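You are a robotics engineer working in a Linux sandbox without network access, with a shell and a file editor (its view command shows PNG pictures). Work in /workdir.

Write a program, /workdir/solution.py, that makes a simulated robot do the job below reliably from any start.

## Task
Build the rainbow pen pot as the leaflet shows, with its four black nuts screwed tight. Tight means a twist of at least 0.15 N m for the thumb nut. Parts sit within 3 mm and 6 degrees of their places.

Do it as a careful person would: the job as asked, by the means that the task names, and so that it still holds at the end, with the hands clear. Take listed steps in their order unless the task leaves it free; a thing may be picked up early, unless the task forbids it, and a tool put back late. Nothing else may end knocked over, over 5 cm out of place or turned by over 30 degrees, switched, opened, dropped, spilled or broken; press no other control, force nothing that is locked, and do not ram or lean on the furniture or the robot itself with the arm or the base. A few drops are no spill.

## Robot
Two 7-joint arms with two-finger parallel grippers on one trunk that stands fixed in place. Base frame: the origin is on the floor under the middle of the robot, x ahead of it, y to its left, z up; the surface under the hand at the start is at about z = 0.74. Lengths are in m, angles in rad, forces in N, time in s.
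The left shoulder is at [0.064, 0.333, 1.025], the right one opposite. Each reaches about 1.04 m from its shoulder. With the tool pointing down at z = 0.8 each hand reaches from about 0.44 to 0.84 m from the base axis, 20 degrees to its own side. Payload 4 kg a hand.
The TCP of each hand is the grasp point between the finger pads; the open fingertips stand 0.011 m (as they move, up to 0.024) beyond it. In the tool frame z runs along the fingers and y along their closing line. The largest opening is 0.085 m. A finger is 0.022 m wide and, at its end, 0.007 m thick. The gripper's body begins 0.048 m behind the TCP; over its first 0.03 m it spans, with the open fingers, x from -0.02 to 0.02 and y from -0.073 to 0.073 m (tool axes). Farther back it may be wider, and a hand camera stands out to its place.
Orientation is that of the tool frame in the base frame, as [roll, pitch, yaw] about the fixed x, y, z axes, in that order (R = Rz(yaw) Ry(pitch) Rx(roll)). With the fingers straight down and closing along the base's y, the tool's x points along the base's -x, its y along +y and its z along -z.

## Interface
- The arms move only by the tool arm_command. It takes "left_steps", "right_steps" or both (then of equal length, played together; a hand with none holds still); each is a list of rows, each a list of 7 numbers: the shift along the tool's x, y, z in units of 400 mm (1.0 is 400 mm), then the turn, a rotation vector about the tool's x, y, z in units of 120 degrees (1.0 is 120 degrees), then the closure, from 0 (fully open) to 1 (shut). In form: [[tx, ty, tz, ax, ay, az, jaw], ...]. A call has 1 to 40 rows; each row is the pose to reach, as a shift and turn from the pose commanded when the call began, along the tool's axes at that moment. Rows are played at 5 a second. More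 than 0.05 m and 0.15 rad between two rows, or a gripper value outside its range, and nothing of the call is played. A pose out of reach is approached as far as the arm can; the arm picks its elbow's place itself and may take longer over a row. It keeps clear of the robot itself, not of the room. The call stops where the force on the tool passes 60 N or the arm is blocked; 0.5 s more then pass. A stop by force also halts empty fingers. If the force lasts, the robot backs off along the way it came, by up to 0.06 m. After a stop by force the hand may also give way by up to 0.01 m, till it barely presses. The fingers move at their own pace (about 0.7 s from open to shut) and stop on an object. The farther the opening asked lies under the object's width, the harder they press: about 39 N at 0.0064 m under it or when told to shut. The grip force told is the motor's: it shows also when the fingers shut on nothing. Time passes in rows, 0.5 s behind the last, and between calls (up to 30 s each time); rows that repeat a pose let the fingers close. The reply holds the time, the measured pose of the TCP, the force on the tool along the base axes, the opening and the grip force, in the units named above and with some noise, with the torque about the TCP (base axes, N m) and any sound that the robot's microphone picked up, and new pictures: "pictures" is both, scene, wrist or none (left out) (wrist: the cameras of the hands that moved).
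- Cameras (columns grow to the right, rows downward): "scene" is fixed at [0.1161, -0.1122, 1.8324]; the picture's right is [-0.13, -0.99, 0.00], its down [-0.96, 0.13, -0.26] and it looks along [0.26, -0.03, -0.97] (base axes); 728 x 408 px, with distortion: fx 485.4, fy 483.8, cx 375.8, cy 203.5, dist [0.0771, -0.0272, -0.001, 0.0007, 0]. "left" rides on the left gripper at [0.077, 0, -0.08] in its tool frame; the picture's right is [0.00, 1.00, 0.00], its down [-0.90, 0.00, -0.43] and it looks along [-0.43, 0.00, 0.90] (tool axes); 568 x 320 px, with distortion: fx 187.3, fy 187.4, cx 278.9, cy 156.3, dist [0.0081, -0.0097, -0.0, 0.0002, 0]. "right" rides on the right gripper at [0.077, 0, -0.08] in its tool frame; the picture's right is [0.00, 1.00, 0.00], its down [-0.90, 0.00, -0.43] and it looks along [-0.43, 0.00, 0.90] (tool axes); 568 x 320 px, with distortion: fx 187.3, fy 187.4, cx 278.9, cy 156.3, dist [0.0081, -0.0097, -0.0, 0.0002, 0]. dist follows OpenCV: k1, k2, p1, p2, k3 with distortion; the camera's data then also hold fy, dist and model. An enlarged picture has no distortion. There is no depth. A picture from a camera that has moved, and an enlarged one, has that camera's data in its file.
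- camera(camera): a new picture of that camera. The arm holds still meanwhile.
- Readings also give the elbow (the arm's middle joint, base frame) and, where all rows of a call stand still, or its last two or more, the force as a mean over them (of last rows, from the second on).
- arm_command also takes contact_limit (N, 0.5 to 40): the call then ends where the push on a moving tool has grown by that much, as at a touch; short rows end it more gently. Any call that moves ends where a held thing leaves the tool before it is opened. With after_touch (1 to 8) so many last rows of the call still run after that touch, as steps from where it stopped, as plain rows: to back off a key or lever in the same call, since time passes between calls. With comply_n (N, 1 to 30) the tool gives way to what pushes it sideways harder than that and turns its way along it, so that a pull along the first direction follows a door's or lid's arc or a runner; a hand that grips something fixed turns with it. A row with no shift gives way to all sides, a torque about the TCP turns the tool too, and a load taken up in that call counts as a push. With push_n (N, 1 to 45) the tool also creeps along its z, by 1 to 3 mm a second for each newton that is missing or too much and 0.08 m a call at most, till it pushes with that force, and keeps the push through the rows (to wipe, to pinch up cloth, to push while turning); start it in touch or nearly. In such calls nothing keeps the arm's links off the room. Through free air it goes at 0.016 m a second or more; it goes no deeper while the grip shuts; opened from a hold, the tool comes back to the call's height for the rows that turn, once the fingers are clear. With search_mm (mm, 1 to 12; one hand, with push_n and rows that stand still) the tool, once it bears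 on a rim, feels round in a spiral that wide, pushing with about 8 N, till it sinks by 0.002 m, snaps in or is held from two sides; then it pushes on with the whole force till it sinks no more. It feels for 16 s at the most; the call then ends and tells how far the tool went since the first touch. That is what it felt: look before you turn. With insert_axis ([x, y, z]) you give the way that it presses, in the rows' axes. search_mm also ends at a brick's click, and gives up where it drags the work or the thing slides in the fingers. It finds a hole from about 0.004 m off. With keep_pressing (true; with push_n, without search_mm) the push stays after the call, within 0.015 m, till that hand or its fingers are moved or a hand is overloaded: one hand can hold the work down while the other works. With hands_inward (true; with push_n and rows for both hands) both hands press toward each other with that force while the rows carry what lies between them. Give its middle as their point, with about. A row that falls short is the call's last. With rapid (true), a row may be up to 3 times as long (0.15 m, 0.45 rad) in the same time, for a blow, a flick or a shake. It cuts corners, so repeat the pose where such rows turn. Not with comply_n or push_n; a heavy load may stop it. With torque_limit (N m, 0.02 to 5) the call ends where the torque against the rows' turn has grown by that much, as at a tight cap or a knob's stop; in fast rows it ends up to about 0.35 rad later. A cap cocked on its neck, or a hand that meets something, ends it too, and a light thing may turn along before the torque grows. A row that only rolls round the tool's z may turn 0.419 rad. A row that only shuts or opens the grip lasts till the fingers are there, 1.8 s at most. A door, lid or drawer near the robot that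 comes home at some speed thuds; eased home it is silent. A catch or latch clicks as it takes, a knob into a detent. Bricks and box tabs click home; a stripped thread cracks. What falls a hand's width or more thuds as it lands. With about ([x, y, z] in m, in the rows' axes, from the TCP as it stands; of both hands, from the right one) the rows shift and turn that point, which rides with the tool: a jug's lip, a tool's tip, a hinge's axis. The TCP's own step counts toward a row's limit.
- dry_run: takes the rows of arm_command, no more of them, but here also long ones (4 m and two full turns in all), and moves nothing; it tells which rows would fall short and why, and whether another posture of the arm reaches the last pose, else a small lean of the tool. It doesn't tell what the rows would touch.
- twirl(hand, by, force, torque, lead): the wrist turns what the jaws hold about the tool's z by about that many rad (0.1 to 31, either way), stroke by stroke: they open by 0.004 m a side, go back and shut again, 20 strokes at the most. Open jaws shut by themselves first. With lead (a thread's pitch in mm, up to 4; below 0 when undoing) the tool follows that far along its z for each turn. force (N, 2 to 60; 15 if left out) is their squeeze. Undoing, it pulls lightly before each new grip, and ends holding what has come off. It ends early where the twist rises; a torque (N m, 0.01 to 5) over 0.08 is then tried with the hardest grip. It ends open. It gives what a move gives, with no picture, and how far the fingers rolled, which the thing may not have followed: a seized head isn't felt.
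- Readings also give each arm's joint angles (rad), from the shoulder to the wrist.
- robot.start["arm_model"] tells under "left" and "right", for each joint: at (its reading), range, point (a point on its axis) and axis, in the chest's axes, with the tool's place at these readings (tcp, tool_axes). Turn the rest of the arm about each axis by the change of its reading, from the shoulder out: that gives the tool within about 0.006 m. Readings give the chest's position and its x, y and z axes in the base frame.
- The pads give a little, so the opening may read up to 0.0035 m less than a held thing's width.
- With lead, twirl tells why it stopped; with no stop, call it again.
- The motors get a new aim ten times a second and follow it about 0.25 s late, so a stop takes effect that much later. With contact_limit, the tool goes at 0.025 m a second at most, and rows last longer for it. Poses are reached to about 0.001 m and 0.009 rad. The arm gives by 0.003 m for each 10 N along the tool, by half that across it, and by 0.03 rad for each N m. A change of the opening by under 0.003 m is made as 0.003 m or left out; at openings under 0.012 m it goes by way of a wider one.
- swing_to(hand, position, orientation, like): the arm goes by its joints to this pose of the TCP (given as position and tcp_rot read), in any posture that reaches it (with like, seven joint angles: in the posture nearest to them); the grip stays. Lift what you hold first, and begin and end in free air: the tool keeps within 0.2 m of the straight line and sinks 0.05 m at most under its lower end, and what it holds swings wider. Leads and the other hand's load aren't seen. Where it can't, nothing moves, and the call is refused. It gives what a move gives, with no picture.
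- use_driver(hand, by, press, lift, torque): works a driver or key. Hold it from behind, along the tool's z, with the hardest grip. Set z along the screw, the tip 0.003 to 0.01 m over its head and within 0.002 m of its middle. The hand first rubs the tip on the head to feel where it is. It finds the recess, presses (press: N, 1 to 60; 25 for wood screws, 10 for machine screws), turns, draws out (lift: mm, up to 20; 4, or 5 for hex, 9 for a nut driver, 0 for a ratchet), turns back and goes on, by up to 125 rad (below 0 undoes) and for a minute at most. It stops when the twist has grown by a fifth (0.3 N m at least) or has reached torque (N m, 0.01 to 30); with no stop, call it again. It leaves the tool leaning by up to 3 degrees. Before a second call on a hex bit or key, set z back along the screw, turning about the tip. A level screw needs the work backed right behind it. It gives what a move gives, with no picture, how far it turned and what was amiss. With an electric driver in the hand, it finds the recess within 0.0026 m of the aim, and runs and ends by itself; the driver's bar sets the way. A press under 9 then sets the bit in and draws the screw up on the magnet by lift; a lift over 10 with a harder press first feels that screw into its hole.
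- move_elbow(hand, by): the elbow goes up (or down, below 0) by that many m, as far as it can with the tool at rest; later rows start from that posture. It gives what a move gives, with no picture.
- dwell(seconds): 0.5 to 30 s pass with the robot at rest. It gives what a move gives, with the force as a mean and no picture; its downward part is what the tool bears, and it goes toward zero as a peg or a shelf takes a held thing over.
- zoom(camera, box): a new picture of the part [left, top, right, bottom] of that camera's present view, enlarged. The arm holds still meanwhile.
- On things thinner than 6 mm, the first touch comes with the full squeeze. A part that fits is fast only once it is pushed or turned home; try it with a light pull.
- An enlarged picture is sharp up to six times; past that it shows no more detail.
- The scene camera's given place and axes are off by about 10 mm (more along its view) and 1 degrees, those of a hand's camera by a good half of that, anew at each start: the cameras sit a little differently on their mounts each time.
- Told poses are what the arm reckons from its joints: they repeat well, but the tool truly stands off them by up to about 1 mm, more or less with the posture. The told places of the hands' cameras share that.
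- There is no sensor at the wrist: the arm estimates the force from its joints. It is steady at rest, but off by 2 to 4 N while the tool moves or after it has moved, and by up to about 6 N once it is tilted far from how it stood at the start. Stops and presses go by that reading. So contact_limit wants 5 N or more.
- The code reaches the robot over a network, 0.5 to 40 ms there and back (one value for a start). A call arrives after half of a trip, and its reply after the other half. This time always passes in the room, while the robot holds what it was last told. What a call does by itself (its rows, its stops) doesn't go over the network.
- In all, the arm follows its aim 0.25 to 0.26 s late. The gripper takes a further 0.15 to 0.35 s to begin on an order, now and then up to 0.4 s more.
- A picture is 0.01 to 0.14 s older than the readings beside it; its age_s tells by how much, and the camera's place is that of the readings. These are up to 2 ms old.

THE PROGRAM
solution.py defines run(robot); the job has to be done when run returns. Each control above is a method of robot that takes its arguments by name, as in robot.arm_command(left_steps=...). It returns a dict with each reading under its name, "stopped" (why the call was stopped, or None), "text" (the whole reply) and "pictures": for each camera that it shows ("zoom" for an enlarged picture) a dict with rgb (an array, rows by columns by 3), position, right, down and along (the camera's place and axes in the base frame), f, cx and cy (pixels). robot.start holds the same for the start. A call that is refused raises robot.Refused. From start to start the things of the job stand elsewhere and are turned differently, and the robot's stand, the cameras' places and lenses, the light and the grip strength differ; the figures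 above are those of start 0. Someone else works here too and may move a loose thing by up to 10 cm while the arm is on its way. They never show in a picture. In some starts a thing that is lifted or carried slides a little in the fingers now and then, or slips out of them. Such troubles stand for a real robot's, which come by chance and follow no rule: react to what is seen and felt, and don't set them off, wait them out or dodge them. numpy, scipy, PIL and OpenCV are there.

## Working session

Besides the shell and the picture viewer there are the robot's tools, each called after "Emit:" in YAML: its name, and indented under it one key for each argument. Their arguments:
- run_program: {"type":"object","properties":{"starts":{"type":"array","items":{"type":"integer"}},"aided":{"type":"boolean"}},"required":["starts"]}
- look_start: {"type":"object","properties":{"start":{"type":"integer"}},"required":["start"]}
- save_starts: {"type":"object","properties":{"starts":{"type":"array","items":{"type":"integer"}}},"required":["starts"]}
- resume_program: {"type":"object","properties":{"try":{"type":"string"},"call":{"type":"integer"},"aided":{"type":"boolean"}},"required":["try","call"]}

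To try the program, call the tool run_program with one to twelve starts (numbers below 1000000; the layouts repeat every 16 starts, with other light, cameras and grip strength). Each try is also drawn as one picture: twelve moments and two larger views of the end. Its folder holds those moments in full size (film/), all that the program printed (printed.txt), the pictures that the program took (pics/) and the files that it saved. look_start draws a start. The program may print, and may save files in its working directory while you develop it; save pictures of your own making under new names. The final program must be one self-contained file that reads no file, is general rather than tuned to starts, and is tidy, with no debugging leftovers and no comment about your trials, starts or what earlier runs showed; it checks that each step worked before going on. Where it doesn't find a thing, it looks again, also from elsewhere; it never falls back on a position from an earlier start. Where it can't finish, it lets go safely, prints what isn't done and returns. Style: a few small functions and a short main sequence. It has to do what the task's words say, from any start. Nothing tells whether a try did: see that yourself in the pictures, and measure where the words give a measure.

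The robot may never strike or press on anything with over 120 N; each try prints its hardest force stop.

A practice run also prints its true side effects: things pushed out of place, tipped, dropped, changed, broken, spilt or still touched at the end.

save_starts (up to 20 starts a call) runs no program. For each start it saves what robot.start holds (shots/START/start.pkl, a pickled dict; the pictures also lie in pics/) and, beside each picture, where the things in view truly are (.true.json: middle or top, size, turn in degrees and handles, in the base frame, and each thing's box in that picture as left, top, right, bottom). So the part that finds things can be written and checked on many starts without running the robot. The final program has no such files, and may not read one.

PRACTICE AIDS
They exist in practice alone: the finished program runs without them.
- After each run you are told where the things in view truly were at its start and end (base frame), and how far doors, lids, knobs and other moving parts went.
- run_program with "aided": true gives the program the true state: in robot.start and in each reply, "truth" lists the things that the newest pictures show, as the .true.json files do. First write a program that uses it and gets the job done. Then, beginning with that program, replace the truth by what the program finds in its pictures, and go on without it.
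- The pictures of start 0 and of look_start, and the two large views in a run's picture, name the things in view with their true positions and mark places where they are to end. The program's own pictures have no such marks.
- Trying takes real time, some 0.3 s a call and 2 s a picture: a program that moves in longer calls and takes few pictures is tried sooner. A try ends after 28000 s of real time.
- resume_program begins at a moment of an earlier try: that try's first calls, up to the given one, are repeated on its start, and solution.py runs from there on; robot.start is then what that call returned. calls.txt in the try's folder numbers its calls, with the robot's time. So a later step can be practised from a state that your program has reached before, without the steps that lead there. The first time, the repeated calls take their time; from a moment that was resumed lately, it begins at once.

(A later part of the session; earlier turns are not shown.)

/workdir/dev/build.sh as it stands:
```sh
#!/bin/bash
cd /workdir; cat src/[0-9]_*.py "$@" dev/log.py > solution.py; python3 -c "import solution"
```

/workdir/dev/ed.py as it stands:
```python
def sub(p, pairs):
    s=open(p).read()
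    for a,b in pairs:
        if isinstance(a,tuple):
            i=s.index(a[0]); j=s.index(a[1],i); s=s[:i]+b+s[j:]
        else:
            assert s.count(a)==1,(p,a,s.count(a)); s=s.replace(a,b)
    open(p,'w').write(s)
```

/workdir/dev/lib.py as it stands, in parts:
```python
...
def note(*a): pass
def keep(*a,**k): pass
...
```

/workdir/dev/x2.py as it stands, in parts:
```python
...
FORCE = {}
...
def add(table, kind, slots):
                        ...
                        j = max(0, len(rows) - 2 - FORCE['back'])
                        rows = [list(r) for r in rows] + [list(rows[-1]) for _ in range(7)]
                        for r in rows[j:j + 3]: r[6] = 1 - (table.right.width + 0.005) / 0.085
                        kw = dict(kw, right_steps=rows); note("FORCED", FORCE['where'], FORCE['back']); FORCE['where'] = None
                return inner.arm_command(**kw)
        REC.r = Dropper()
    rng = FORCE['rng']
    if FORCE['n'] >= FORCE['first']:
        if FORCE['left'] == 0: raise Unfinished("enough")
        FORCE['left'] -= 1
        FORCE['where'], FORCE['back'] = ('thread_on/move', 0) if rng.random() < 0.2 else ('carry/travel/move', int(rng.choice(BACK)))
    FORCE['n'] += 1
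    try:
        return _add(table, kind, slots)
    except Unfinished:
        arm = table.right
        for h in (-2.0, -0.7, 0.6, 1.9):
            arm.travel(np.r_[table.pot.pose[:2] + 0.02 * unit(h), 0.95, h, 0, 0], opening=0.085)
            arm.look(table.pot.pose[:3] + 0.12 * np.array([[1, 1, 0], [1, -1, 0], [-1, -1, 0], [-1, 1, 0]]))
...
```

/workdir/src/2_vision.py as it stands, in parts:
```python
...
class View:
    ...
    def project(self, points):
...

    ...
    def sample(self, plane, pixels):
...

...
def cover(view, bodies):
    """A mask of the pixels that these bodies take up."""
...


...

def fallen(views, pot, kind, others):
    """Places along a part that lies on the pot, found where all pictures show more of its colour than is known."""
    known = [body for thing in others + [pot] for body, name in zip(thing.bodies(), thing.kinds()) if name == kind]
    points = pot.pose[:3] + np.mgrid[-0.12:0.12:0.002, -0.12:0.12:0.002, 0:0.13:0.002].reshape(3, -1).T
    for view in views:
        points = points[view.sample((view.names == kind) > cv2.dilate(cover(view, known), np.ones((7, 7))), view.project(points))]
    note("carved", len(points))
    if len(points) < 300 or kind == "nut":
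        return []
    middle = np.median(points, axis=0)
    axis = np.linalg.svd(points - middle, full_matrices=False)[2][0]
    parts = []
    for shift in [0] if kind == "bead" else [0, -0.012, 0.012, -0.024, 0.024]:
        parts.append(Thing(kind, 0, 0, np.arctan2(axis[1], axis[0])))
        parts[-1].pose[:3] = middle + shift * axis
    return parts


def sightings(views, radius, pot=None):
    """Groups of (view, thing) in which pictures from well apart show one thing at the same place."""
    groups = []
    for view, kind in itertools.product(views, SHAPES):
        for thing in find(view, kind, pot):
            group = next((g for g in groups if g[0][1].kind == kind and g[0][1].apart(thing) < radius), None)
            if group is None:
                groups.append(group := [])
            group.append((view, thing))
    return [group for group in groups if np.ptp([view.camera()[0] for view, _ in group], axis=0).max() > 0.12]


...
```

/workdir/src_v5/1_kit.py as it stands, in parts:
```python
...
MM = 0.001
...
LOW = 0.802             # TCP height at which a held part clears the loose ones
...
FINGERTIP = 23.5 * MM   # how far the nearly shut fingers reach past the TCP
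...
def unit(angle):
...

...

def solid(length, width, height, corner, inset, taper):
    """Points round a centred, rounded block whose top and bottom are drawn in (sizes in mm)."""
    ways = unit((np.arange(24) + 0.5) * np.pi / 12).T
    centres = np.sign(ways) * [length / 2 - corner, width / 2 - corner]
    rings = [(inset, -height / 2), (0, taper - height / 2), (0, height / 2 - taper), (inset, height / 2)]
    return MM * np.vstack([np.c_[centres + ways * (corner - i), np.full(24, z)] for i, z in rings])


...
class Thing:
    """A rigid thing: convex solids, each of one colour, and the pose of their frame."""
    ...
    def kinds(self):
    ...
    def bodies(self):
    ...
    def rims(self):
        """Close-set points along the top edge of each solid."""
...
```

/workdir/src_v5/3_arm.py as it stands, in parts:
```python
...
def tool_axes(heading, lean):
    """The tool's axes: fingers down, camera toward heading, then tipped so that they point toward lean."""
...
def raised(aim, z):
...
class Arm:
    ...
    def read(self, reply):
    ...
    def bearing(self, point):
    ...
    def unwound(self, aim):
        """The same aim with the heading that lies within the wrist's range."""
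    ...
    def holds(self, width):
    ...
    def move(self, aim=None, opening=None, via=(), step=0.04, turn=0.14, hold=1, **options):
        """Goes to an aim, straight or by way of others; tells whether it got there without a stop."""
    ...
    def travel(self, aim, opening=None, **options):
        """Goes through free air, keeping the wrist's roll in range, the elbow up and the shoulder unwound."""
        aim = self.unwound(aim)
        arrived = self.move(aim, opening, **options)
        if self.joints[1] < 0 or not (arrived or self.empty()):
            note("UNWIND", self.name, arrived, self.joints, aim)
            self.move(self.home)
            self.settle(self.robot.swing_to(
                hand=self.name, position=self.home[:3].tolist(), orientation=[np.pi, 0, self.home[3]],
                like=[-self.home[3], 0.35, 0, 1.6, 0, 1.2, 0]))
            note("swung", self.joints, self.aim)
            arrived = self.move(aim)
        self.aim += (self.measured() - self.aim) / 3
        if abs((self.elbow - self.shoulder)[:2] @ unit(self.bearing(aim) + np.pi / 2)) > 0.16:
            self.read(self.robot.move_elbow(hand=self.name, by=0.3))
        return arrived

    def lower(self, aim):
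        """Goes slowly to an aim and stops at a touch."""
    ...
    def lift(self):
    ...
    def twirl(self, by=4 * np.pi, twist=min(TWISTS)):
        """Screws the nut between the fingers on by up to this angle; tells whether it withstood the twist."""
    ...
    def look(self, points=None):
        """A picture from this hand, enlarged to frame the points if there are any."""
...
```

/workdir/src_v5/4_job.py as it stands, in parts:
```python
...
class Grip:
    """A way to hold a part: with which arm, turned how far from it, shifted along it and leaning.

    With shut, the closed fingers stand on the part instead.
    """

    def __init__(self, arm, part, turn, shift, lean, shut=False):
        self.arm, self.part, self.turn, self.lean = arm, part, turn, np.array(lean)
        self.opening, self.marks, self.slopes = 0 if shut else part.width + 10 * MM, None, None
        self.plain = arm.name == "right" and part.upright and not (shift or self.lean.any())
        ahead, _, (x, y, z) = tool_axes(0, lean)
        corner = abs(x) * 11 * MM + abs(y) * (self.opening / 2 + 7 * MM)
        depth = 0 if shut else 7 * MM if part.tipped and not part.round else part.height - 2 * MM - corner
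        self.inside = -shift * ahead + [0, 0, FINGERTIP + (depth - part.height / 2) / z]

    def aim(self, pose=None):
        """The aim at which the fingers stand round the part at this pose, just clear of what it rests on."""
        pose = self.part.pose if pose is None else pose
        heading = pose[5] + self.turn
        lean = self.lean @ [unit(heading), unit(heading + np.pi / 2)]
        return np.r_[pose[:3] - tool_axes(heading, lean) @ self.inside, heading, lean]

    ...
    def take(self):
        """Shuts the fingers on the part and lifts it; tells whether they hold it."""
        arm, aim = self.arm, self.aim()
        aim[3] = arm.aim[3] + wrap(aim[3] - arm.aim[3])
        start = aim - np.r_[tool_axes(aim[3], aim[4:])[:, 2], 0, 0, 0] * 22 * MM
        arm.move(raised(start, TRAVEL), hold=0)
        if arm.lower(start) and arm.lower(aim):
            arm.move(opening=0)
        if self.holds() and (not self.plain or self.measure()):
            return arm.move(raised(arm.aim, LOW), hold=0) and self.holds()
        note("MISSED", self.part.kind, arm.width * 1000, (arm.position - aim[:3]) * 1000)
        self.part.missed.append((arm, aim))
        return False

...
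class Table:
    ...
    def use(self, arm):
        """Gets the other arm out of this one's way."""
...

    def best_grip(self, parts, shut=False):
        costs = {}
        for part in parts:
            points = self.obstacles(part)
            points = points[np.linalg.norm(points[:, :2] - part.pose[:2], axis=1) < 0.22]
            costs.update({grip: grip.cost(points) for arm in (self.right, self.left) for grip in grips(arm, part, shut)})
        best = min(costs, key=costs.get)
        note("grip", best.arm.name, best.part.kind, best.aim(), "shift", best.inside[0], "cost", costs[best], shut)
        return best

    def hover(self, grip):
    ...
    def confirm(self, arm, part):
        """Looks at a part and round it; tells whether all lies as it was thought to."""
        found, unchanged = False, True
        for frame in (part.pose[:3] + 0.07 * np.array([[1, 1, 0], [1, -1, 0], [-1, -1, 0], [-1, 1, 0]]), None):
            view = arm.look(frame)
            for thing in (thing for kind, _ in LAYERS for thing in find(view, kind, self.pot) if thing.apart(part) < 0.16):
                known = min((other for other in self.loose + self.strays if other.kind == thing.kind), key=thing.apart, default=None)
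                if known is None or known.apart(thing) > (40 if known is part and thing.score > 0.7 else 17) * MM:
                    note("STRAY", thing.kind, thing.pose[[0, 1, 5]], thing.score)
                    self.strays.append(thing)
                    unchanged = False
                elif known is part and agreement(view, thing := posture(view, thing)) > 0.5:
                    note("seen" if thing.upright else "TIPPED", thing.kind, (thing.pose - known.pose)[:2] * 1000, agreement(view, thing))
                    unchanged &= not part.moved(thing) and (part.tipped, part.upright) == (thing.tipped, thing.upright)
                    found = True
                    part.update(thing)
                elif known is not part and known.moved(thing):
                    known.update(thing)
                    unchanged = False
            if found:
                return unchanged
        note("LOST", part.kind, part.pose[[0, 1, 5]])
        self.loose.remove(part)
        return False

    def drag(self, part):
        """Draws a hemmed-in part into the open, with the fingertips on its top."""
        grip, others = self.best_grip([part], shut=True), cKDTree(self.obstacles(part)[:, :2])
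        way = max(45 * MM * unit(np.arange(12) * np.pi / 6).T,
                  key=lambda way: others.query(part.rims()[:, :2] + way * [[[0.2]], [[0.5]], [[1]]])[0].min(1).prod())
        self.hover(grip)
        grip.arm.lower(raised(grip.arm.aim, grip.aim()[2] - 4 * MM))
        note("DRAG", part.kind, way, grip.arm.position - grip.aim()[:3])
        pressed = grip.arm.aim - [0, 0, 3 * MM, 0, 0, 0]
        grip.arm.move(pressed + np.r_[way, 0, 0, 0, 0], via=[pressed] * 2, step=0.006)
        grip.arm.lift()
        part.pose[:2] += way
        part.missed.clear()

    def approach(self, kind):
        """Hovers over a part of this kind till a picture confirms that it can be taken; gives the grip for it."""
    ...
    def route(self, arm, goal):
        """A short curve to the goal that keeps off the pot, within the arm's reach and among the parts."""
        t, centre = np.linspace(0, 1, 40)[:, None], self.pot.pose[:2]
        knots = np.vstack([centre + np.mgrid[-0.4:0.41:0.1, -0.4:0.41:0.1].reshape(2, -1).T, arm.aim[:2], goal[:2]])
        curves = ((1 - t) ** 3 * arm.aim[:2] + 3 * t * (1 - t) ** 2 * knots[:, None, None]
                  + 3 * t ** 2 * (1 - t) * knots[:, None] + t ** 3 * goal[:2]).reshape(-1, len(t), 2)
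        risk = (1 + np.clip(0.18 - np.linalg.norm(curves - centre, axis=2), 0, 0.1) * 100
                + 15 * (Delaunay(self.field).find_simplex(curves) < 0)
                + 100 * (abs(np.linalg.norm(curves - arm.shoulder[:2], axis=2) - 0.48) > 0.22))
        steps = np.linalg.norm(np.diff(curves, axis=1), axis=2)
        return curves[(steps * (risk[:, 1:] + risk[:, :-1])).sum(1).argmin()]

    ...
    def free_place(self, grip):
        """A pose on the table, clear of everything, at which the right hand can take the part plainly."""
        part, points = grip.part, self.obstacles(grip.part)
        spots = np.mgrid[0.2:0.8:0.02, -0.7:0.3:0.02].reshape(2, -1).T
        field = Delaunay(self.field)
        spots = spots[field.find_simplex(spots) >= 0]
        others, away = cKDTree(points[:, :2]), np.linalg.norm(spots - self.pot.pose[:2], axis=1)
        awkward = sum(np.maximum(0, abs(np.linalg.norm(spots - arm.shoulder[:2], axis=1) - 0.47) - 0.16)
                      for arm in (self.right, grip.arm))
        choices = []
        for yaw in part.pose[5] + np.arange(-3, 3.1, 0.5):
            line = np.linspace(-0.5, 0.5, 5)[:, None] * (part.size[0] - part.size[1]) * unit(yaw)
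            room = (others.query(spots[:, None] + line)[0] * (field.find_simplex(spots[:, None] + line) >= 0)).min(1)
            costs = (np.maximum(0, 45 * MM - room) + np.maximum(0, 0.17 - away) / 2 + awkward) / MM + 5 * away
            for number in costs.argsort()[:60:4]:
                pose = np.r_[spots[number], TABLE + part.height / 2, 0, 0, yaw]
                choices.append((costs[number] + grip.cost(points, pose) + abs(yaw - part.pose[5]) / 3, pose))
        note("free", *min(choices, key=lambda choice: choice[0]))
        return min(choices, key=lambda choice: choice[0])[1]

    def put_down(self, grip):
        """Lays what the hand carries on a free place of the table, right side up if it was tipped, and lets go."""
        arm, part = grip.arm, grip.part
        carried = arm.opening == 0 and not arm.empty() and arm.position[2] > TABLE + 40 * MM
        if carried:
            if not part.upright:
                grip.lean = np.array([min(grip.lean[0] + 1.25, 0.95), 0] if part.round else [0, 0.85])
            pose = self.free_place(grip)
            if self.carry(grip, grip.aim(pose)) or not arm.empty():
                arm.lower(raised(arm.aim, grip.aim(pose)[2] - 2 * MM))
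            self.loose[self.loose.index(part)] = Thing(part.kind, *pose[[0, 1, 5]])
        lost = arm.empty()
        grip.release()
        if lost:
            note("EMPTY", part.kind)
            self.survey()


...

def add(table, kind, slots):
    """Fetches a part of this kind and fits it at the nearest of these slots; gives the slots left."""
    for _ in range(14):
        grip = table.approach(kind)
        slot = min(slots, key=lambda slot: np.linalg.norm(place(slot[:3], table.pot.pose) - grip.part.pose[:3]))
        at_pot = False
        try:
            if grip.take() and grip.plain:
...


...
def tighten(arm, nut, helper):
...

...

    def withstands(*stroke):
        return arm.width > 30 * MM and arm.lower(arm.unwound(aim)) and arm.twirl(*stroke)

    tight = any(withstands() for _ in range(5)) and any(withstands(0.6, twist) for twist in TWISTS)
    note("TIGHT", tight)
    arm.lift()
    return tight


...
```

View /workdir/v/z.png

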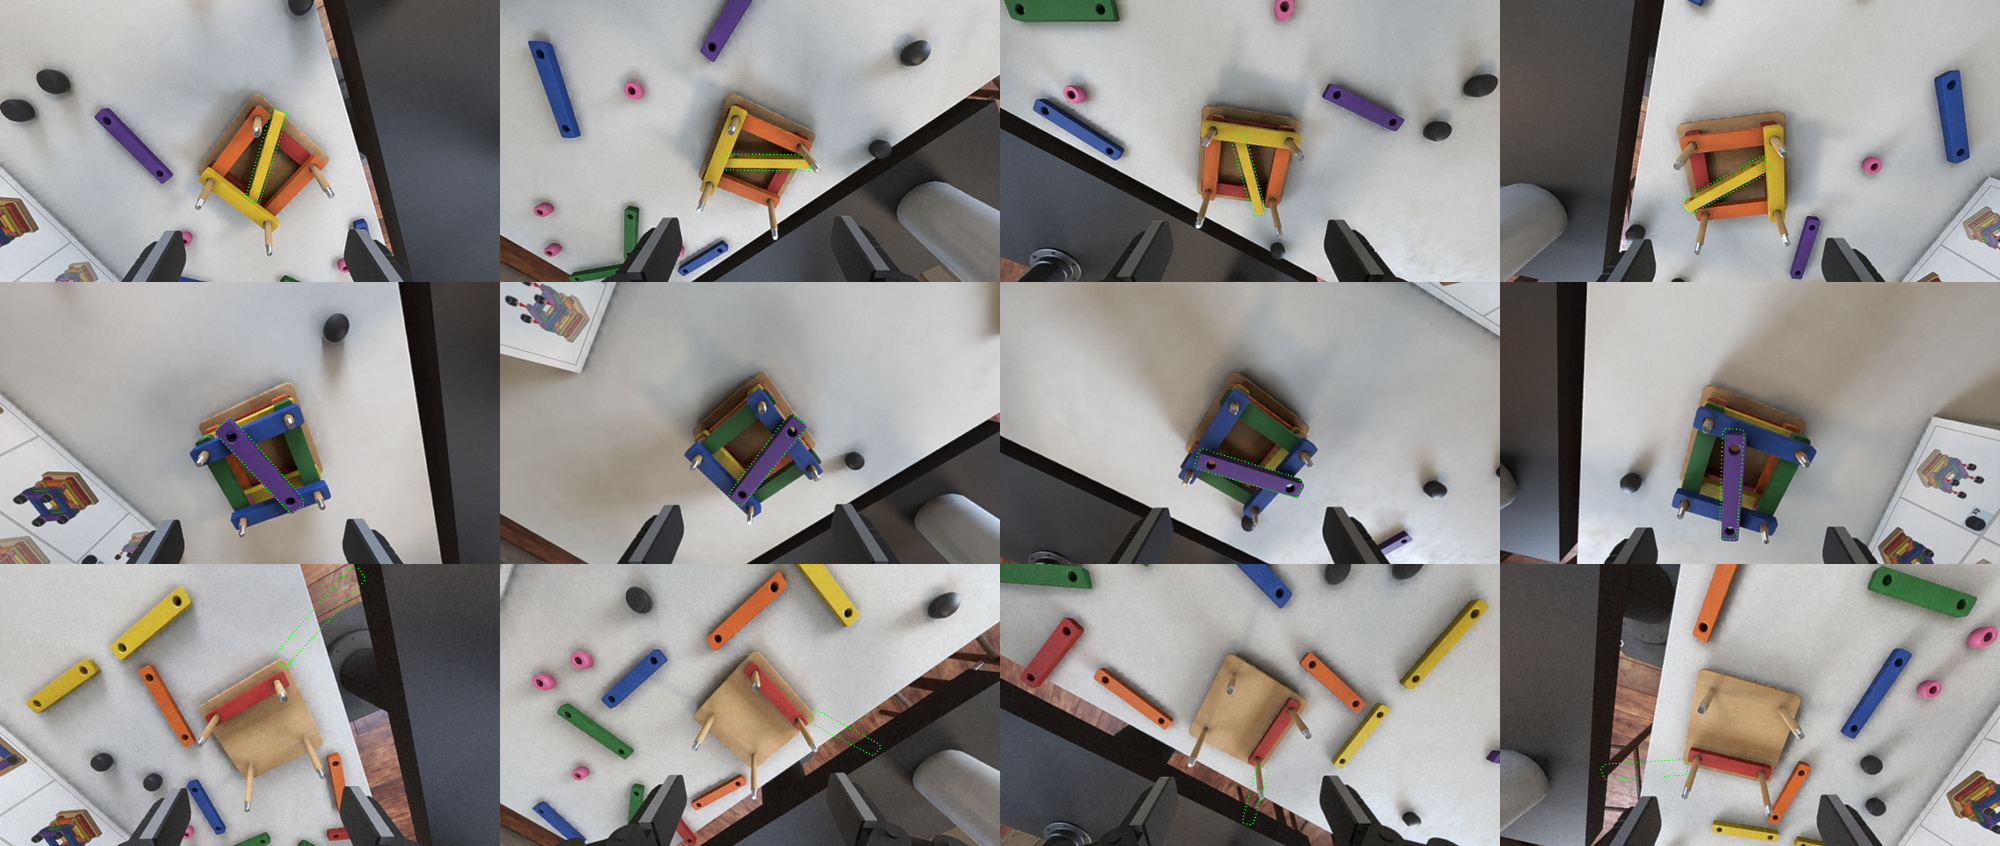

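```bash
cd /workdir && python3 - <<'E'
import sys; sys.path.insert(0,'dev')
from ed import sub
sub('src/1_kit.py',[('def solid(length,','''def square(pose, half):
    """The corners of a level square round a pose."""
    return pose[:3] + half * np.array([[1, 1, 0], [1, -1, 0], [-1, -1, 0], [-1, 1, 0]])


def solid(length,''')])
sub('src/2_vision.py',[(('def fallen(','def sightings('),'''def fallen(views, kind, pot, loose):
    """The part that lies on the pot, if any: where all pictures show more of its colour than is accounted for."""
    known = [body for thing in loose + [pot] for body, name in zip(thing.bodies(), thing.kinds()) if name == kind]
    points = pot.pose[:3] + 2 * MM * np.mgrid[-55:56, -55:56, 0:65].reshape(3, -1).T
    for view in views:
        unexplained = (view.names == kind) > cv2.dilate(cover(view, known), np.ones((7, 7)))
        points = points[view.sample(unexplained, view.project(points))]
    part = Thing(kind, 0, 0, 0)
    note("carved", len(points))
    if len(points) * (2 * MM) ** 3 < 0.3 * part.size.prod():
        return None
    axis = np.linalg.eigh(np.cov(points.T))[1][:, -1]
    part.pose = np.r_[np.median(points, axis=0), 0, 0, np.arctan2(axis[1], axis[0])]
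    return part


''')])
sub('src/3_arm.py',[('''        if abs((self.elbow - self.shoulder)[:2] @ unit(self.bearing(aim) + np.pi / 2)) > 0.16:
            self.read(self.robot.move_elbow(hand=self.name, by=0.3))
        return arrived
''','''        self.raise_elbow(0.16)
        return arrived

    def raise_elbow(self, limit):
        """Brings the elbow back up once it has drifted sideways by more than this."""
        if abs((self.elbow - self.shoulder)[:2] @ unit(self.bearing(self.aim) + np.pi / 2)) > limit:
            self.read(self.robot.move_elbow(hand=self.name, by=0.3))
''')])
sub('src/4_job.py',[
('''    With shut, the closed fingers stand on the part instead.''','''    With shut, the lowest edge of the closed fingers stands on the part instead.'''),
(('''        ahead, _, (x, y, z) = tool_axes(0, lean)''','''    def aim(self, pose=None):'''),'''        ahead, _, up = tool_axes(0, lean)
        edge = -np.sign(up) * [11 * MM, self.opening / 2 + 7 * MM, 0]
        depth = 7 * MM if part.tipped and not part.round else part.height - 2 * MM + up @ edge
        offset = edge - up * part.height / 2 if shut else [0, 0, (depth - part.height / 2) / up[2]] - shift * ahead
        self.inside = offset + [0, 0, FINGERTIP]

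'''),
('arm.move(raised(arm.aim, LOW), hold=0) and self.holds()','arm.move(raised(arm.aim, max(LOW, aim[2])), hold=0) and self.holds()'),
('''    def best_grip(self''','''    def within(self, spots):
        """Which spots lie in the area where parts have been seen, and so surely on the table."""
        return Delaunay(self.field).find_simplex(spots) >= 0

    def best_grip(self'''),
('for frame in (part.pose[:3] + 0.07 * np.array([[1, 1, 0], [1, -1, 0], [-1, -1, 0], [-1, 1, 0]]), None):','for frame in (square(part.pose, 0.07), None):'),
(('''        way = max(45 * MM''','''        self.hover(grip)
        grip.arm.lower(raised'''),'''        ways = 45 * MM * unit(np.arange(12) * np.pi / 6).T
        room = [others.query(part.rims()[:, :2] + way * [[[0.2]], [[0.5]], [[1]]])[0].min(1).prod() for way in ways]
        way = ways[np.argmax(room * (0.1 + self.within(part.pose[:2] + ways)))]
'''),
('+ 15 * (Delaunay(self.field).find_simplex(curves) < 0)','+ 15 * ~self.within(curves)'),
('''        field = Delaunay(self.field)
        spots = spots[field.find_simplex(spots) >= 0]
''','''        spots = spots[self.within(spots)]
'''),
('(field.find_simplex(spots[:, None] + line) >= 0)','self.within(spots[:, None] + line)'),
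('''def add(table, kind, slots):''','''def rescue(table, kind):
    """Looks at the pot from all round for a part that has fallen onto it, and lifts that back to the table."""
    arm, pot, missed = table.right, table.pot, []
    for _ in range(3):
        table.use(arm)
        views = []
        for heading in arm.bearing(pot.pose) + np.array([-2.1, -0.7, 0.7, 2.1]):
            arm.travel(np.r_[pot.pose[:2] + 0.02 * unit(heading), 0.95, heading, 0, 0], opening=85 * MM)
            views.append(arm.look(square(pot.pose, 0.12)))
        keep("rescue", kind=kind, pot=(pot.pose, pot.solids), mount=arm.mount)
        if not (part := fallen(views, kind, pot, table.loose)):
            return
        note("FALLEN", kind, part.pose)
        table.hover(grip := table.best_grip([part]))
        part.missed, grip.plain = missed, False
        grip.take()
        grip.arm.lift()
        table.put_down(grip)


def add(table, kind, slots):'''),
('''        grip = table.approach(kind)
''','''        if kind != "nut" and sum(part.kind == kind for part in table.loose) < len(slots):
            rescue(table, kind)
        grip = table.approach(kind)
'''),
('''            self.loose[self.loose.index(part)] = Thing(part.kind, *pose[[0, 1, 5]])''','''            self.loose = [other for other in self.loose if other is not part] + [Thing(part.kind, *pose[[0, 1, 5]])]'''),
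('''        return arm.width > 30 * MM and arm.lower(arm.unwound(aim)) and arm.twirl(*stroke)
''','''        arm.raise_elbow(0.1)
        return arm.width > 30 * MM and arm.lower(arm.unwound(aim)) and arm.twirl(*stroke)
'''),
('''    note("TIGHT", tight)
''','''    note("TIGHT", tight)
    arm.move(opening=max(arm.opening, 36 * MM))
'''),
])
sub('src/4_job.py',[('''        table.hover(grip := table.best_grip([part]))
        part.missed, grip.plain = missed, False
''','''        part.missed = missed
        table.hover(grip := table.best_grip([part]))
        grip.plain = False
''')])
E
python3 - <<'E'
# regression: Grip.inside old vs new
import glob,numpy as np,itertools
def load(d):
    g=dict(note=lambda *a:0,keep=lambda *a,**k:0)
    for f in sorted(glob.glob(f'/workdir/{d}/[0-9]_*.py')): exec(open(f).read(),g)
    return g
a,b=load('src_v5'),load('src')
class A: name='right'
for kind,tip in itertools.product(('red','bead','nut'),(False,True)):
    for shut in (False,True):
        ga=a['grips'](A,a['Thing'](kind,0,0,0,tip),shut);gb=b['grips'](A,b['Thing'](kind,0,0,0,tip),shut)
        print(kind,tip,shut,max(abs(x.inside-y.inside).max() for x,y in zip(ga,gb)))
g=b['grips'](A,b['Thing']('red',0,0,0),True)
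for x in g[:15]:
    aim=x.aim();R=b['tool_axes'](aim[3],aim[4:]);c=np.array([[i*.011,j*.007,.0235] for i in(-1,1) for j in(-1,1)])@R.T+aim[:3]
    low=c[c[:,2]<c[:,2].min()+1e-6];print(x.lean,low.mean(0).round(4))
E
```

```text
red False False 6.938893903907228e-18
red False True 0.01360979320466738
red True False 6.938893903907228e-18
red True True 0.014903526235675263
bead False False 3.469446951953614e-18
bead False True 0.014479724272889842
bead True False 3.469446951953614e-18
bead True True 0.015528065608527587
nut False False 3.469446951953614e-18
nut False True 0.015240913957584494
nut True False 1.734723475976807e-18
nut True True 0.016563052033333893
[0 0] [0.    0.    0.752]
[ 0.  -0.2] [ 0.    -0.     0.752]
[0.  0.2] [0.    0.    0.752]
[-0.2  0. ] [0.    0.    0.752]
[-0.2 -0.2] [-0.     0.     0.752]
[-0.2  0.2] [-0.    -0.     0.752]
[0.2 0. ] [-0.     0.     0.752]
[ 0.2 -0.2] [0.    0.    0.752]
[0.2 0.2] [ 0.    -0.     0.752]
[-0.45  0.  ] [0.    0.    0.752]
[-0.45 -0.2 ] [0.    0.    0.752]
[-0.45  0.2 ] [ 0.    -0.     0.752]
[0.45 0.  ] [0.    0.    0.752]
[ 0.45 -0.2 ] [-0.     0.     0.752]
[0.45 0.2 ] [-0.    -0.     0.752]
```

```bash
cd /workdir && sed -e 's/^FIRST, NDROPS, BACK = .*/FIRST, NDROPS, BACK = [0, 0, 1, 2, 2, 3, 4, 6, 8, 10, 10, 11], 5, [0, 0, 0, 1, 1, 2]/' dev/x2.py > dev/x3.py && python3 - <<'E'
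import sys; sys.path.insert(0,'dev')
from ed import sub
sub('dev/x3.py',[("if FORCE['left'] == 0: raise","if FORCE['left'] == 0 or kind == 'nut': raise"),("rng.random() < 0.2","rng.random() < 0.12")])
E
dev/build.sh dev/x3.py
```

```text
(no output)
```

Emit:
run_program:
  starts: [144,145,146,147,148,149,150,151,152,153]
  aided: true

```text
start 144: the program ran to its end; ended at 587 s after 331 calls; force stops 0; side effects: none; picture: runs/030_start144/film.png
truly, at the start (base frame, m): pot base middle [0.315, -0.173, 0.798], turned -155.0 degrees; drilled stick middle [0.395, -0.476, 0.746], turned -123.0 degrees; drilled stick middle [0.5, 0.085, 0.746], turned 175.0 degrees; drilled stick middle [0.532, -0.19, 0.746], turned -86.0 degrees; drilled stick middle [0.339, -0.032, 0.746], turned -5.0 degrees; drilled stick middle [0.279, -0.554, 0.746], turned -25.0 degrees; drilled stick middle [0.308, -0.306, 0.746], turned -16.0 degrees; barrel bead middle [0.467, 0.147, 0.748], turned -4.0 degrees; barrel bead middle [0.479, -0.113, 0.748], turned 99.0 degrees; barrel bead middle [0.415, 0.219, 0.748], turned -101.0 degrees; barrel bead middle [0.266, 0.05, 0.748], turned -165.0 degrees; drilled stick middle [0.328, 0.212, 0.746], turned 62.0 degrees; drilled stick middle [0.344, 0.085, 0.746], turned 124.0 degrees; drilled stick middle [0.541, -0.034, 0.746], turned -43.0 degrees; drilled stick middle [0.223, 0.032, 0.746], turned -94.0 degrees; drilled stick middle [0.456, -0.263, 0.746], turned -79.0 degrees
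truly, at the end (base frame, m): pot base middle [0.315, -0.173, 0.798], turned -155.0 degrees; drilled stick middle [0.339, -0.162, 0.764], turned -65.0 degrees; drilled stick middle [0.354, -0.154, 0.764], turned -65.0 degrees; drilled stick middle [0.532, -0.19, 0.746], turned -86.0 degrees; drilled stick middle [0.339, -0.032, 0.746], turned -5.0 degrees; drilled stick middle [0.279, -0.554, 0.746], turned -25.0 degrees; drilled stick middle [0.308, -0.306, 0.746], turned -16.0 degrees; barrel bead middle [0.467, 0.147, 0.748], turned -4.0 degrees; barrel bead middle [0.479, -0.113, 0.748], turned 99.0 degrees; barrel bead middle [0.415, 0.219, 0.748], turned -101.0 degrees; barrel bead middle [0.266, 0.05, 0.748], turned -165.0 degrees; drilled stick middle [0.328, 0.212, 0.746], turned 62.0 degrees; drilled stick middle [0.344, 0.085, 0.746], turned 124.0 degrees; drilled stick middle [0.541, -0.034, 0.746], turned -43.0 degrees; drilled stick middle [0.223, 0.032, 0.746], turned -94.0 degrees; drilled stick middle [0.456, -0.263, 0.746], turned -79.0 degrees
Not done: no red part could be found and taken
wall 620 cpu 84

start 145: the program ran to its end; ended at 596 s after 339 calls; force stops 0; side effects: none; picture: runs/030_start145/film.png
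truly, at the start (base frame, m): pot base middle [0.54, -0.242, 0.798], turned -7.0 degrees; drilled stick middle [0.319, -0.285, 0.746], turned -110.0 degrees; drilled stick middle [0.689, -0.122, 0.746], turned -99.0 degrees; drilled stick middle [0.521, -0.541, 0.746], turned 96.0 degrees; drilled stick middle [0.727, 0.062, 0.746], turned -13.0 degrees; drilled stick middle [0.408, -0.332, 0.746], turned -84.0 degrees; drilled stick middle [0.38, -0.52, 0.746], turned -179.0 degrees; barrel bead middle [0.398, -0.066, 0.748], turned 66.0 degrees; barrel bead middle [0.641, -0.109, 0.748], turned -41.0 degrees; barrel bead middle [0.616, -0.061, 0.748], turned -17.0 degrees; barrel bead middle [0.362, 0.024, 0.748], turned 105.0 degrees; drilled stick middle [0.394, -0.173, 0.746], turned -74.0 degrees; drilled stick middle [0.526, 0.146, 0.746], turned 165.0 degrees; drilled stick middle [0.507, -0.112, 0.746], turned -34.0 degrees; drilled stick middle [0.522, 0.013, 0.746], turned 12.0 degrees; drilled stick middle [0.566, -0.38, 0.746], turned 0.0 degrees
truly, at the end (base frame, m): pot base middle [0.541, -0.242, 0.798], turned -7.0 degrees; drilled stick middle [0.536, -0.285, 0.764], turned -7.0 degrees; drilled stick middle [0.546, -0.199, 0.764], turned 173.0 degrees; drilled stick middle [0.583, -0.248, 0.776], turned -97.0 degrees; drilled stick middle [0.498, -0.236, 0.776], turned 83.0 degrees; drilled stick middle [0.535, -0.285, 0.788], turned -7.0 degrees; drilled stick middle [0.546, -0.2, 0.788], turned -7.0 degrees; barrel bead middle [0.503, -0.194, 0.802], turned 12.0 degrees; barrel bead middle [0.641, -0.109, 0.748], turned -41.0 degrees; barrel bead middle [0.616, -0.061, 0.748], turned -17.0 degrees; barrel bead middle [0.362, 0.024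, 0.748], turned 105.0 degrees; drilled stick middle [0.43, -0.202, 0.746], turned -71.0 degrees; drilled stick middle [0.526, 0.146, 0.746], turned 165.0 degrees; drilled stick middle [0.507, -0.112, 0.746], turned -34.0 degrees; drilled stick middle [0.522, 0.013, 0.746], turned 12.0 degrees; drilled stick middle [0.566, -0.38, 0.746], turned 0.0 degrees
Not done: enough
wall 647 cpu 60

start 146: the program ran to its end; ended at 570 s after 319 calls; force stops 0; side effects: none; picture: runs/030_start146/film.png
truly, at the start (base frame, m): pot base middle [0.359, -0.22, 0.798], turned -118.0 degrees; drilled stick middle [0.29, -0.526, 0.746], turned 85.0 degrees; drilled stick middle [0.717, 0.067, 0.746], turned -151.0 degrees; drilled stick middle [0.522, -0.332, 0.746], turned -120.0 degrees; drilled stick middle [0.631, 0.137, 0.746], turned 175.0 degrees; drilled stick middle [0.629, -0.571, 0.746], turned 169.0 degrees; drilled stick middle [0.361, -0.404, 0.746], turned 4.0 degrees; barrel bead middle [0.349, -0.057, 0.748], turned 125.0 degrees; barrel bead middle [0.304, 0.128, 0.748], turned -117.0 degrees; barrel bead middle [0.291, -0.044, 0.748], turned 68.0 degrees; barrel bead middle [0.489, -0.132, 0.748], turned 157.0 degrees; drilled stick middle [0.652, -0.015, 0.746], turned -11.0 degrees; drilled stick middle [0.443, 0.063, 0.746], turned -53.0 degrees; drilled stick middle [0.581, -0.091, 0.746], turned -143.0 degrees; drilled stick middle [0.461, -0.044, 0.746], turned 26.0 degrees; drilled stick middle [0.488, -0.465, 0.746], turned 150.0 degrees
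truly, at the end (base frame, m): pot base middle [0.359, -0.221, 0.798], turned -118.0 degrees; drilled stick middle [0.338, -0.259, 0.764], turned 152.0 degrees; drilled stick middle [0.379, -0.183, 0.764], turned 152.0 degrees; drilled stick middle [0.397, -0.241, 0.776], turned -118.0 degrees; drilled stick middle [0.321, -0.201, 0.776], turned -117.0 degrees; drilled stick middle [0.379, -0.183, 0.788], turned 152.0 degrees; drilled stick middle [0.338, -0.258, 0.788], turned -28.0 degrees; barrel bead middle [0.349, -0.057, 0.748], turned 125.0 degrees; barrel bead middle [0.304, 0.128, 0.748], turned -117.0 degrees; barrel bead middle [0.291, -0.044, 0.748], turned 68.0 degrees; barrel bead middle [0.489, -0.132, 0.748], turned 157.0 degrees; drilled stick middle [0.652, -0.015, 0.746], turned -11.0 degrees; drilled stick middle [0.443, 0.063, 0.746], turned -53.0 degrees; drilled stick middle [0.581, -0.091, 0.746], turned -143.0 degrees; drilled stick middle [0.461, -0.044, 0.746], turned 26.0 degrees; drilled stick middle [0.488, -0.465, 0.746], turned 150.0 degrees
Not done: enough
wall 609 cpu 57

start 147: the program ran to its end; ended at 934 s after 575 calls; force stops 0; side effects: none; picture: runs/030_start147/film.png
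truly, at the start (base frame, m): pot base middle [0.388, -0.176, 0.798], turned 89.0 degrees; drilled stick middle [0.293, -0.643, 0.746], turned -3.0 degrees; drilled stick middle [0.423, 0.076, 0.746], turned -110.0 degrees; drilled stick middle [0.505, -0.402, 0.746], turned 21.0 degrees; drilled stick middle [0.293, -0.054, 0.746], turned -1.0 degrees; drilled stick middle [0.354, -0.351, 0.746], turned 43.0 degrees; drilled stick middle [0.36, -0.439, 0.746], turned -174.0 degrees; barrel bead middle [0.338, 0.141, 0.748], turned 174.0 degrees; barrel bead middle [0.285, 0.141, 0.748], turned 17.0 degrees; barrel bead middle [0.243, 0.039, 0.748], turned 160.0 degrees; barrel bead middle [0.356, 0.199, 0.748], turned 7.0 degrees; drilled stick middle [0.544, -0.145, 0.746], turned -86.0 degrees; drilled stick middle [0.618, 0.079, 0.746], turned 19.0 degrees; drilled stick middle [0.333, 0.034, 0.746], turned 63.0 degrees; drilled stick middle [0.255, -0.132, 0.746], turned 51.0 degrees; drilled stick middle [0.344, -0.512, 0.746], turned 168.0 degrees
truly, at the end (base frame, m): pot base middle [0.39, -0.178, 0.798], turned 88.0 degrees; drilled stick middle [0.389, -0.22, 0.764], turned -2.0 degrees; drilled stick middle [0.391, -0.135, 0.764], turned 179.0 degrees; drilled stick middle [0.432, -0.178, 0.776], turned 88.0 degrees; drilled stick middle [0.347, -0.177, 0.776], turned 88.0 degrees; drilled stick middle [0.391, -0.135, 0.788], turned -2.0 degrees; drilled stick middle [0.389, -0.22, 0.788], turned 178.0 degrees; barrel bead middle [0.346, -0.219, 0.802], turned 151.0 degrees; barrel bead middle [0.432, -0.222, 0.802], turned 32.0 degrees; barrel bead middle [0.348, -0.134, 0.802], turned 91.0 degrees; barrel bead middle [0.433, -0.136, 0.802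], turned -151.0 degrees; drilled stick middle [0.433, -0.179, 0.816], turned -92.0 degrees; drilled stick middle [0.347, -0.176, 0.816], turned 89.0 degrees; drilled stick middle [0.391, -0.135, 0.828], turned -2.0 degrees; drilled stick middle [0.389, -0.221, 0.828], turned -2.0 degrees; drilled stick middle [0.344, -0.512, 0.746], turned 168.0 degrees
Not done: enough
wall 992 cpu 80

start 148: the program ran to its end; ended at 568 s after 349 calls; force stops 0; side effects: none; picture: runs/030_start148/film.png
truly, at the start (base frame, m): pot base middle [0.455, -0.23, 0.798], turned -90.0 degrees; drilled stick middle [0.447, -0.583, 0.746], turned -4.0 degrees; drilled stick middle [0.6, 0.032, 0.746], turned 81.0 degrees; drilled stick middle [0.579, -0.357, 0.746], turned 54.0 degrees; drilled stick middle [0.443, 0.039, 0.746], turned -2.0 degrees; drilled stick middle [0.313, -0.382, 0.746], turned -48.0 degrees; drilled stick middle [0.455, -0.399, 0.746], turned 164.0 degrees; barrel bead middle [0.469, 0.157, 0.748], turned 25.0 degrees; barrel bead middle [0.35, -0.149, 0.748], turned 49.0 degrees; barrel bead middle [0.599, 0.125, 0.748], turned 141.0 degrees; barrel bead middle [0.321, 0.097, 0.748], turned 176.0 degrees; drilled stick middle [0.454, -0.114, 0.746], turned -8.0 degrees; drilled stick middle [0.264, -0.024, 0.746], turned -83.0 degrees; drilled stick middle [0.579, -0.101, 0.746], turned -64.0 degrees; drilled stick middle [0.433, -0.036, 0.746], turned -16.0 degrees; drilled stick middle [0.593, -0.54, 0.746], turned 0.0 degrees
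truly, at the end (base frame, m): pot base middle [0.456, -0.229, 0.798], turned -90.0 degrees; drilled stick middle [0.456, -0.272, 0.764], turned 0.0 degrees; drilled stick middle [0.456, -0.186, 0.764], turned 0.0 degrees; drilled stick middle [0.498, -0.229, 0.776], turned 90.0 degrees; drilled stick middle [0.413, -0.229, 0.776], turned 91.0 degrees; drilled stick middle [0.433, -0.374, 0.746], turned -8.0 degrees; drilled stick middle [0.455, -0.402, 0.746], turned 169.0 degrees; barrel bead middle [0.469, 0.157, 0.748], turned 25.0 degrees; barrel bead middle [0.35, -0.149, 0.748], turned 49.0 degrees; barrel bead middle [0.599, 0.125, 0.748], turned 141.0 degrees; barrel bead middle [0.321, 0.097, 0.748], turned 176.0 degrees; drilled stick middle [0.454, -0.114, 0.746], turned -8.0 degrees; drilled stick middle [0.264, -0.024, 0.746], turned -83.0 degrees; drilled stick middle [0.579, -0.101, 0.746], turned -64.0 degrees; drilled stick middle [0.433, -0.036, 0.746], turned -16.0 degrees; drilled stick middle [0.593, -0.54, 0.746], turned 0.0 degrees
Not done: no yellow part could be found and taken
wall 601 cpu 79

start 149: the program ran to its end; ended at 712 s after 438 calls; force stops 0; side effects: none; picture: runs/030_start149/film.png
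truly, at the start (base frame, m): pot base middle [0.351, -0.155, 0.798], turned -177.0 degrees; drilled stick middle [0.445, -0.382, 0.746], turned 17.0 degrees; drilled stick middle [0.547, 0.239, 0.746], turned -112.0 degrees; drilled stick middle [0.456, -0.229, 0.746], turned -93.0 degrees; drilled stick middle [0.285, -0.012, 0.746], turned 82.0 degrees; drilled stick middle [0.419, -0.318, 0.746], turned 7.0 degrees; drilled stick middle [0.565, -0.311, 0.746], turned -177.0 degrees; barrel bead middle [0.29, 0.238, 0.748], turned 135.0 degrees; barrel bead middle [0.557, -0.032, 0.748], turned -169.0 degrees; barrel bead middle [0.466, 0.133, 0.748], turned 103.0 degrees; barrel bead middle [0.577, 0.033, 0.748], turned -17.0 degrees; drilled stick middle [0.488, 0.047, 0.746], turned 4.0 degrees; drilled stick middle [0.358, 0.132, 0.746], turned -60.0 degrees; drilled stick middle [0.499, -0.061, 0.746], turned -95.0 degrees; drilled stick middle [0.429, 0.275, 0.746], turned 162.0 degrees; drilled stick middle [0.695, -0.478, 0.746], turned -36.0 degrees
truly, at the end (base frame, m): pot base middle [0.352, -0.156, 0.798], turned -177.0 degrees; drilled stick middle [0.355, -0.198, 0.764], turned 3.0 degrees; drilled stick middle [0.351, -0.113, 0.764], turned -177.0 degrees; drilled stick middle [0.395, -0.153, 0.776], turned -87.0 degrees; drilled stick middle [0.31, -0.158, 0.776], turned 93.0 degrees; drilled stick middle [0.35, -0.113, 0.788], turned 3.0 degrees; drilled stick middle [0.355, -0.198, 0.788], turned -177.0 degrees; barrel bead middle [0.307, -0.116, 0.802], turned 64.0 degrees; barrel bead middle [0.398, -0.195, 0.802], turned -81.0 degrees; barrel bead middle [0.393, -0.111, 0.802], turned -31.0 degrees; barrel bead middle [0.311,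 -0.201, 0.802], turned 1.0 degrees; drilled stick middle [0.395, -0.154, 0.816], turned -87.0 degrees; drilled stick middle [0.499, -0.061, 0.746], turned -95.0 degrees; drilled stick middle [0.429, 0.275, 0.746], turned 162.0 degrees; drilled stick middle [0.695, -0.478, 0.746], turned -36.0 degrees; drilled stick middle [0.539, -0.575, 0.746], turned -66.0 degrees
Not done: no green part could be found and taken
wall 811 cpu 66

start 150: the program ran to its end; ended at 712 s after 399 calls; force stops 0; side effects: none; picture: runs/030_start150/film.png
truly, at the start (base frame, m): pot base middle [0.365, -0.119, 0.798], turned 140.0 degrees; drilled stick middle [0.335, -0.443, 0.746], turned -92.0 degrees; drilled stick middle [0.553, 0.071, 0.746], turned 6.0 degrees; drilled stick middle [0.544, -0.195, 0.746], turned 21.0 degrees; drilled stick middle [0.352, -0.002, 0.746], turned 2.0 degrees; drilled stick middle [0.478, -0.597, 0.746], turned 54.0 degrees; drilled stick middle [0.344, -0.317, 0.746], turned 1.0 degrees; barrel bead middle [0.499, 0.139, 0.748], turned 80.0 degrees; barrel bead middle [0.433, 0.139, 0.748], turned 138.0 degrees; barrel bead middle [0.495, 0.006, 0.748], turned 47.0 degrees; barrel bead middle [0.541, -0.011, 0.748], turned -152.0 degrees; drilled stick middle [0.564, -0.074, 0.746], turned 153.0 degrees; drilled stick middle [0.389, 0.2, 0.746], turned 173.0 degrees; drilled stick middle [0.61, 0.199, 0.746], turned -121.0 degrees; drilled stick middle [0.34, 0.076, 0.746], turned 176.0 degrees; drilled stick middle [0.388, -0.494, 0.746], turned -93.0 degrees
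truly, at the end (base frame, m): pot base middle [0.365, -0.121, 0.798], turned 139.0 degrees; drilled stick middle [0.337, -0.154, 0.764], turned -41.0 degrees; drilled stick middle [0.393, -0.089, 0.764], turned -41.0 degrees; drilled stick middle [0.397, -0.149, 0.776], turned 49.0 degrees; drilled stick middle [0.333, -0.093, 0.776], turned 49.0 degrees; drilled stick middle [0.393, -0.089, 0.788], turned -41.0 degrees; drilled stick middle [0.337, -0.154, 0.788], turned -41.0 degrees; barrel bead middle [0.36, -0.06, 0.802], turned -10.0 degrees; barrel bead middle [0.426, -0.117, 0.802], turned -118.0 degrees; barrel bead middle [0.44, -0.425, 0.75], turned 81.0 degrees; barrel bead middle [0.369, -0.182, 0.802], turned -159.0 degrees; drilled stick middle [0.564, -0.074, 0.746], turned 153.0 degrees; drilled stick middle [0.389, 0.2, 0.746], turned 173.0 degrees; drilled stick middle [0.61, 0.199, 0.746], turned -121.0 degrees; drilled stick middle [0.34, 0.076, 0.746], turned 176.0 degrees; drilled stick middle [0.388, -0.494, 0.746], turned -93.0 degrees
Not done: no bead part could be found and taken
wall 723 cpu 59

start 151: the program ran to its end; ended at 966 s after 572 calls; force stops 0; side effects: none; picture: runs/030_start151/film.png
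truly, at the start (base frame, m): pot base middle [0.619, -0.26, 0.798], turned -90.0 degrees; drilled stick middle [0.468, -0.49, 0.746], turned 111.0 degrees; drilled stick middle [0.761, 0.166, 0.746], turned -162.0 degrees; drilled stick middle [0.607, -0.392, 0.746], turned 166.0 degrees; drilled stick middle [0.442, -0.218, 0.746], turned -93.0 degrees; drilled stick middle [0.592, -0.6, 0.746], turned -15.0 degrees; drilled stick middle [0.454, -0.371, 0.746], turned -3.0 degrees; barrel bead middle [0.477, 0.07, 0.748], turned -23.0 degrees; barrel bead middle [0.716, -0.173, 0.748], turned -35.0 degrees; barrel bead middle [0.658, -0.09, 0.748], turned -75.0 degrees; barrel bead middle [0.568, 0.052, 0.748], turned 138.0 degrees; drilled stick middle [0.715, -0.014, 0.746], turned -49.0 degrees; drilled stick middle [0.401, 0.061, 0.746], turned 112.0 degrees; drilled stick middle [0.555, -0.133, 0.746], turned 16.0 degrees; drilled stick middle [0.557, -0.006, 0.746], turned 11.0 degrees; drilled stick middle [0.715, -0.421, 0.746], turned 74.0 degrees
truly, at the end (base frame, m): 
Not done: no green part could be found and taken
wall 936 cpu 79

start 152: the program ran to its end; ended at 681 s after 407 calls; force stops 0; side effects: none; picture: runs/030_start152/film.png
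truly, at the start (base frame, m): pot base middle [0.487, -0.163, 0.798], turned -16.0 degrees; drilled stick middle [0.355, -0.601, 0.746], turned 170.0 degrees; drilled stick middle [0.648, 0.179, 0.746], turned -71.0 degrees; drilled stick middle [0.308, -0.209, 0.746], turned 23.0 degrees; drilled stick middle [0.405, -0.05, 0.746], turned 1.0 degrees; drilled stick middle [0.321, -0.4, 0.746], turned -100.0 degrees; drilled stick middle [0.438, -0.324, 0.746], turned -98.0 degrees; barrel bead middle [0.563, -0.008, 0.748], turned -10.0 degrees; barrel bead middle [0.459, 0.011, 0.748], turned 131.0 degrees; barrel bead middle [0.373, 0.172, 0.748], turned 130.0 degrees; barrel bead middle [0.304, -0.08, 0.748], turned -64.0 degrees; drilled stick middle [0.422, 0.083, 0.746], turned 32.0 degrees; drilled stick middle [0.299, 0.105, 0.746], turned -148.0 degrees; drilled stick middle [0.481, 0.197, 0.746], turned -108.0 degrees; drilled stick middle [0.321, -0.126, 0.746], turned -4.0 degrees; drilled stick middle [0.466, -0.553, 0.746], turned 120.0 degrees
truly, at the end (base frame, m): pot base middle [0.488, -0.163, 0.798], turned -17.0 degrees; drilled stick middle [0.475, -0.204, 0.764], turned 163.0 degrees; drilled stick middle [0.501, -0.122, 0.764], turned 163.0 degrees; drilled stick middle [0.448, -0.151, 0.776], turned 73.0 degrees; drilled stick middle [0.529, -0.176, 0.776], turned 73.0 degrees; drilled stick middle [0.476, -0.204, 0.788], turned -18.0 degrees; drilled stick middle [0.501, -0.123, 0.788], turned 163.0 degrees; barrel bead middle [0.516, -0.217, 0.802], turned 149.0 degrees; barrel bead middle [0.46, -0.11, 0.802], turned 69.0 degrees; barrel bead middle [0.541, -0.135, 0.802], turned -43.0 degrees; barrel bead middle [0.434, -0.192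, 0.802], turned 171.0 degrees; drilled stick middle [0.447, -0.151, 0.816], turned 73.0 degrees; drilled stick middle [0.529, -0.176, 0.816], turned -107.0 degrees; drilled stick middle [0.501, -0.075, 0.746], turned 166.0 degrees; drilled stick middle [0.475, -0.204, 0.828], turned -17.0 degrees; drilled stick middle [0.466, -0.553, 0.746], turned 120.0 degrees
Not done: enough
wall 759 cpu 67

start 153: the program ran to its end; ended at 1169 s after 721 calls; force stops 0; side effects: none; picture: runs/030_start153/film.png
truly, at the start (base frame, m): pot base middle [0.466, -0.193, 0.798], turned -89.0 degrees; drilled stick middle [0.34, -0.465, 0.746], turned 56.0 degrees; drilled stick middle [0.533, 0.153, 0.746], turned 29.0 degrees; drilled stick middle [0.575, -0.219, 0.746], turned -81.0 degrees; drilled stick middle [0.372, -0.076, 0.746], turned -3.0 degrees; drilled stick middle [0.39, -0.603, 0.746], turned 63.0 degrees; drilled stick middle [0.305, -0.295, 0.746], turned -73.0 degrees; barrel bead middle [0.482, -0.026, 0.748], turned 62.0 degrees; barrel bead middle [0.351, -0.016, 0.748], turned -78.0 degrees; barrel bead middle [0.569, -0.011, 0.748], turned -51.0 degrees; barrel bead middle [0.282, 0.07, 0.748], turned -44.0 degrees; drilled stick middle [0.546, 0.056, 0.746], turned 170.0 degrees; drilled stick middle [0.31, 0.168, 0.746], turned 106.0 degrees; drilled stick middle [0.565, -0.099, 0.746], turned 178.0 degrees; drilled stick middle [0.414, 0.036, 0.746], turned -11.0 degrees; drilled stick middle [0.513, -0.427, 0.746], turned -22.0 degrees
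truly, at the end (base frame, m): pot base middle [0.463, -0.195, 0.798], turned -90.0 degrees; drilled stick middle [0.464, -0.238, 0.764], turned 0.0 degrees; drilled stick middle [0.463, -0.153, 0.764], turned 0.0 degrees; drilled stick middle [0.506, -0.195, 0.776], turned -90.0 degrees; drilled stick middle [0.42, -0.195, 0.776], turned 91.0 degrees; drilled stick middle [0.463, -0.238, 0.788], turned -179.0 degrees; drilled stick middle [0.462, -0.153, 0.788], turned -180.0 degrees; barrel bead middle [0.42, -0.238, 0.802], turned -9.0 degrees; barrel bead middle [0.506, -0.237, 0.802], turned -18.0 degrees; barrel bead middle [0.42, -0.153, 0.802], turned -110.0 degrees; drilled stick middle [0.506, -0.195, 0.815], turned 90.0 degrees; drilled stick middle [0.421, -0.196, 0.815], turned 90.0 degrees; drilled stick middle [0.464, -0.237, 0.827], turned -180.0 degrees; drilled stick middle [0.463, -0.152, 0.827], turned 1.0 degrees; drilled stick middle [0.42, -0.195, 0.839], turned 90.0 degrees; drilled stick middle [0.506, -0.195, 0.839], turned 90.0 degrees
Not done: enough
wall 1193 cpu 94
```

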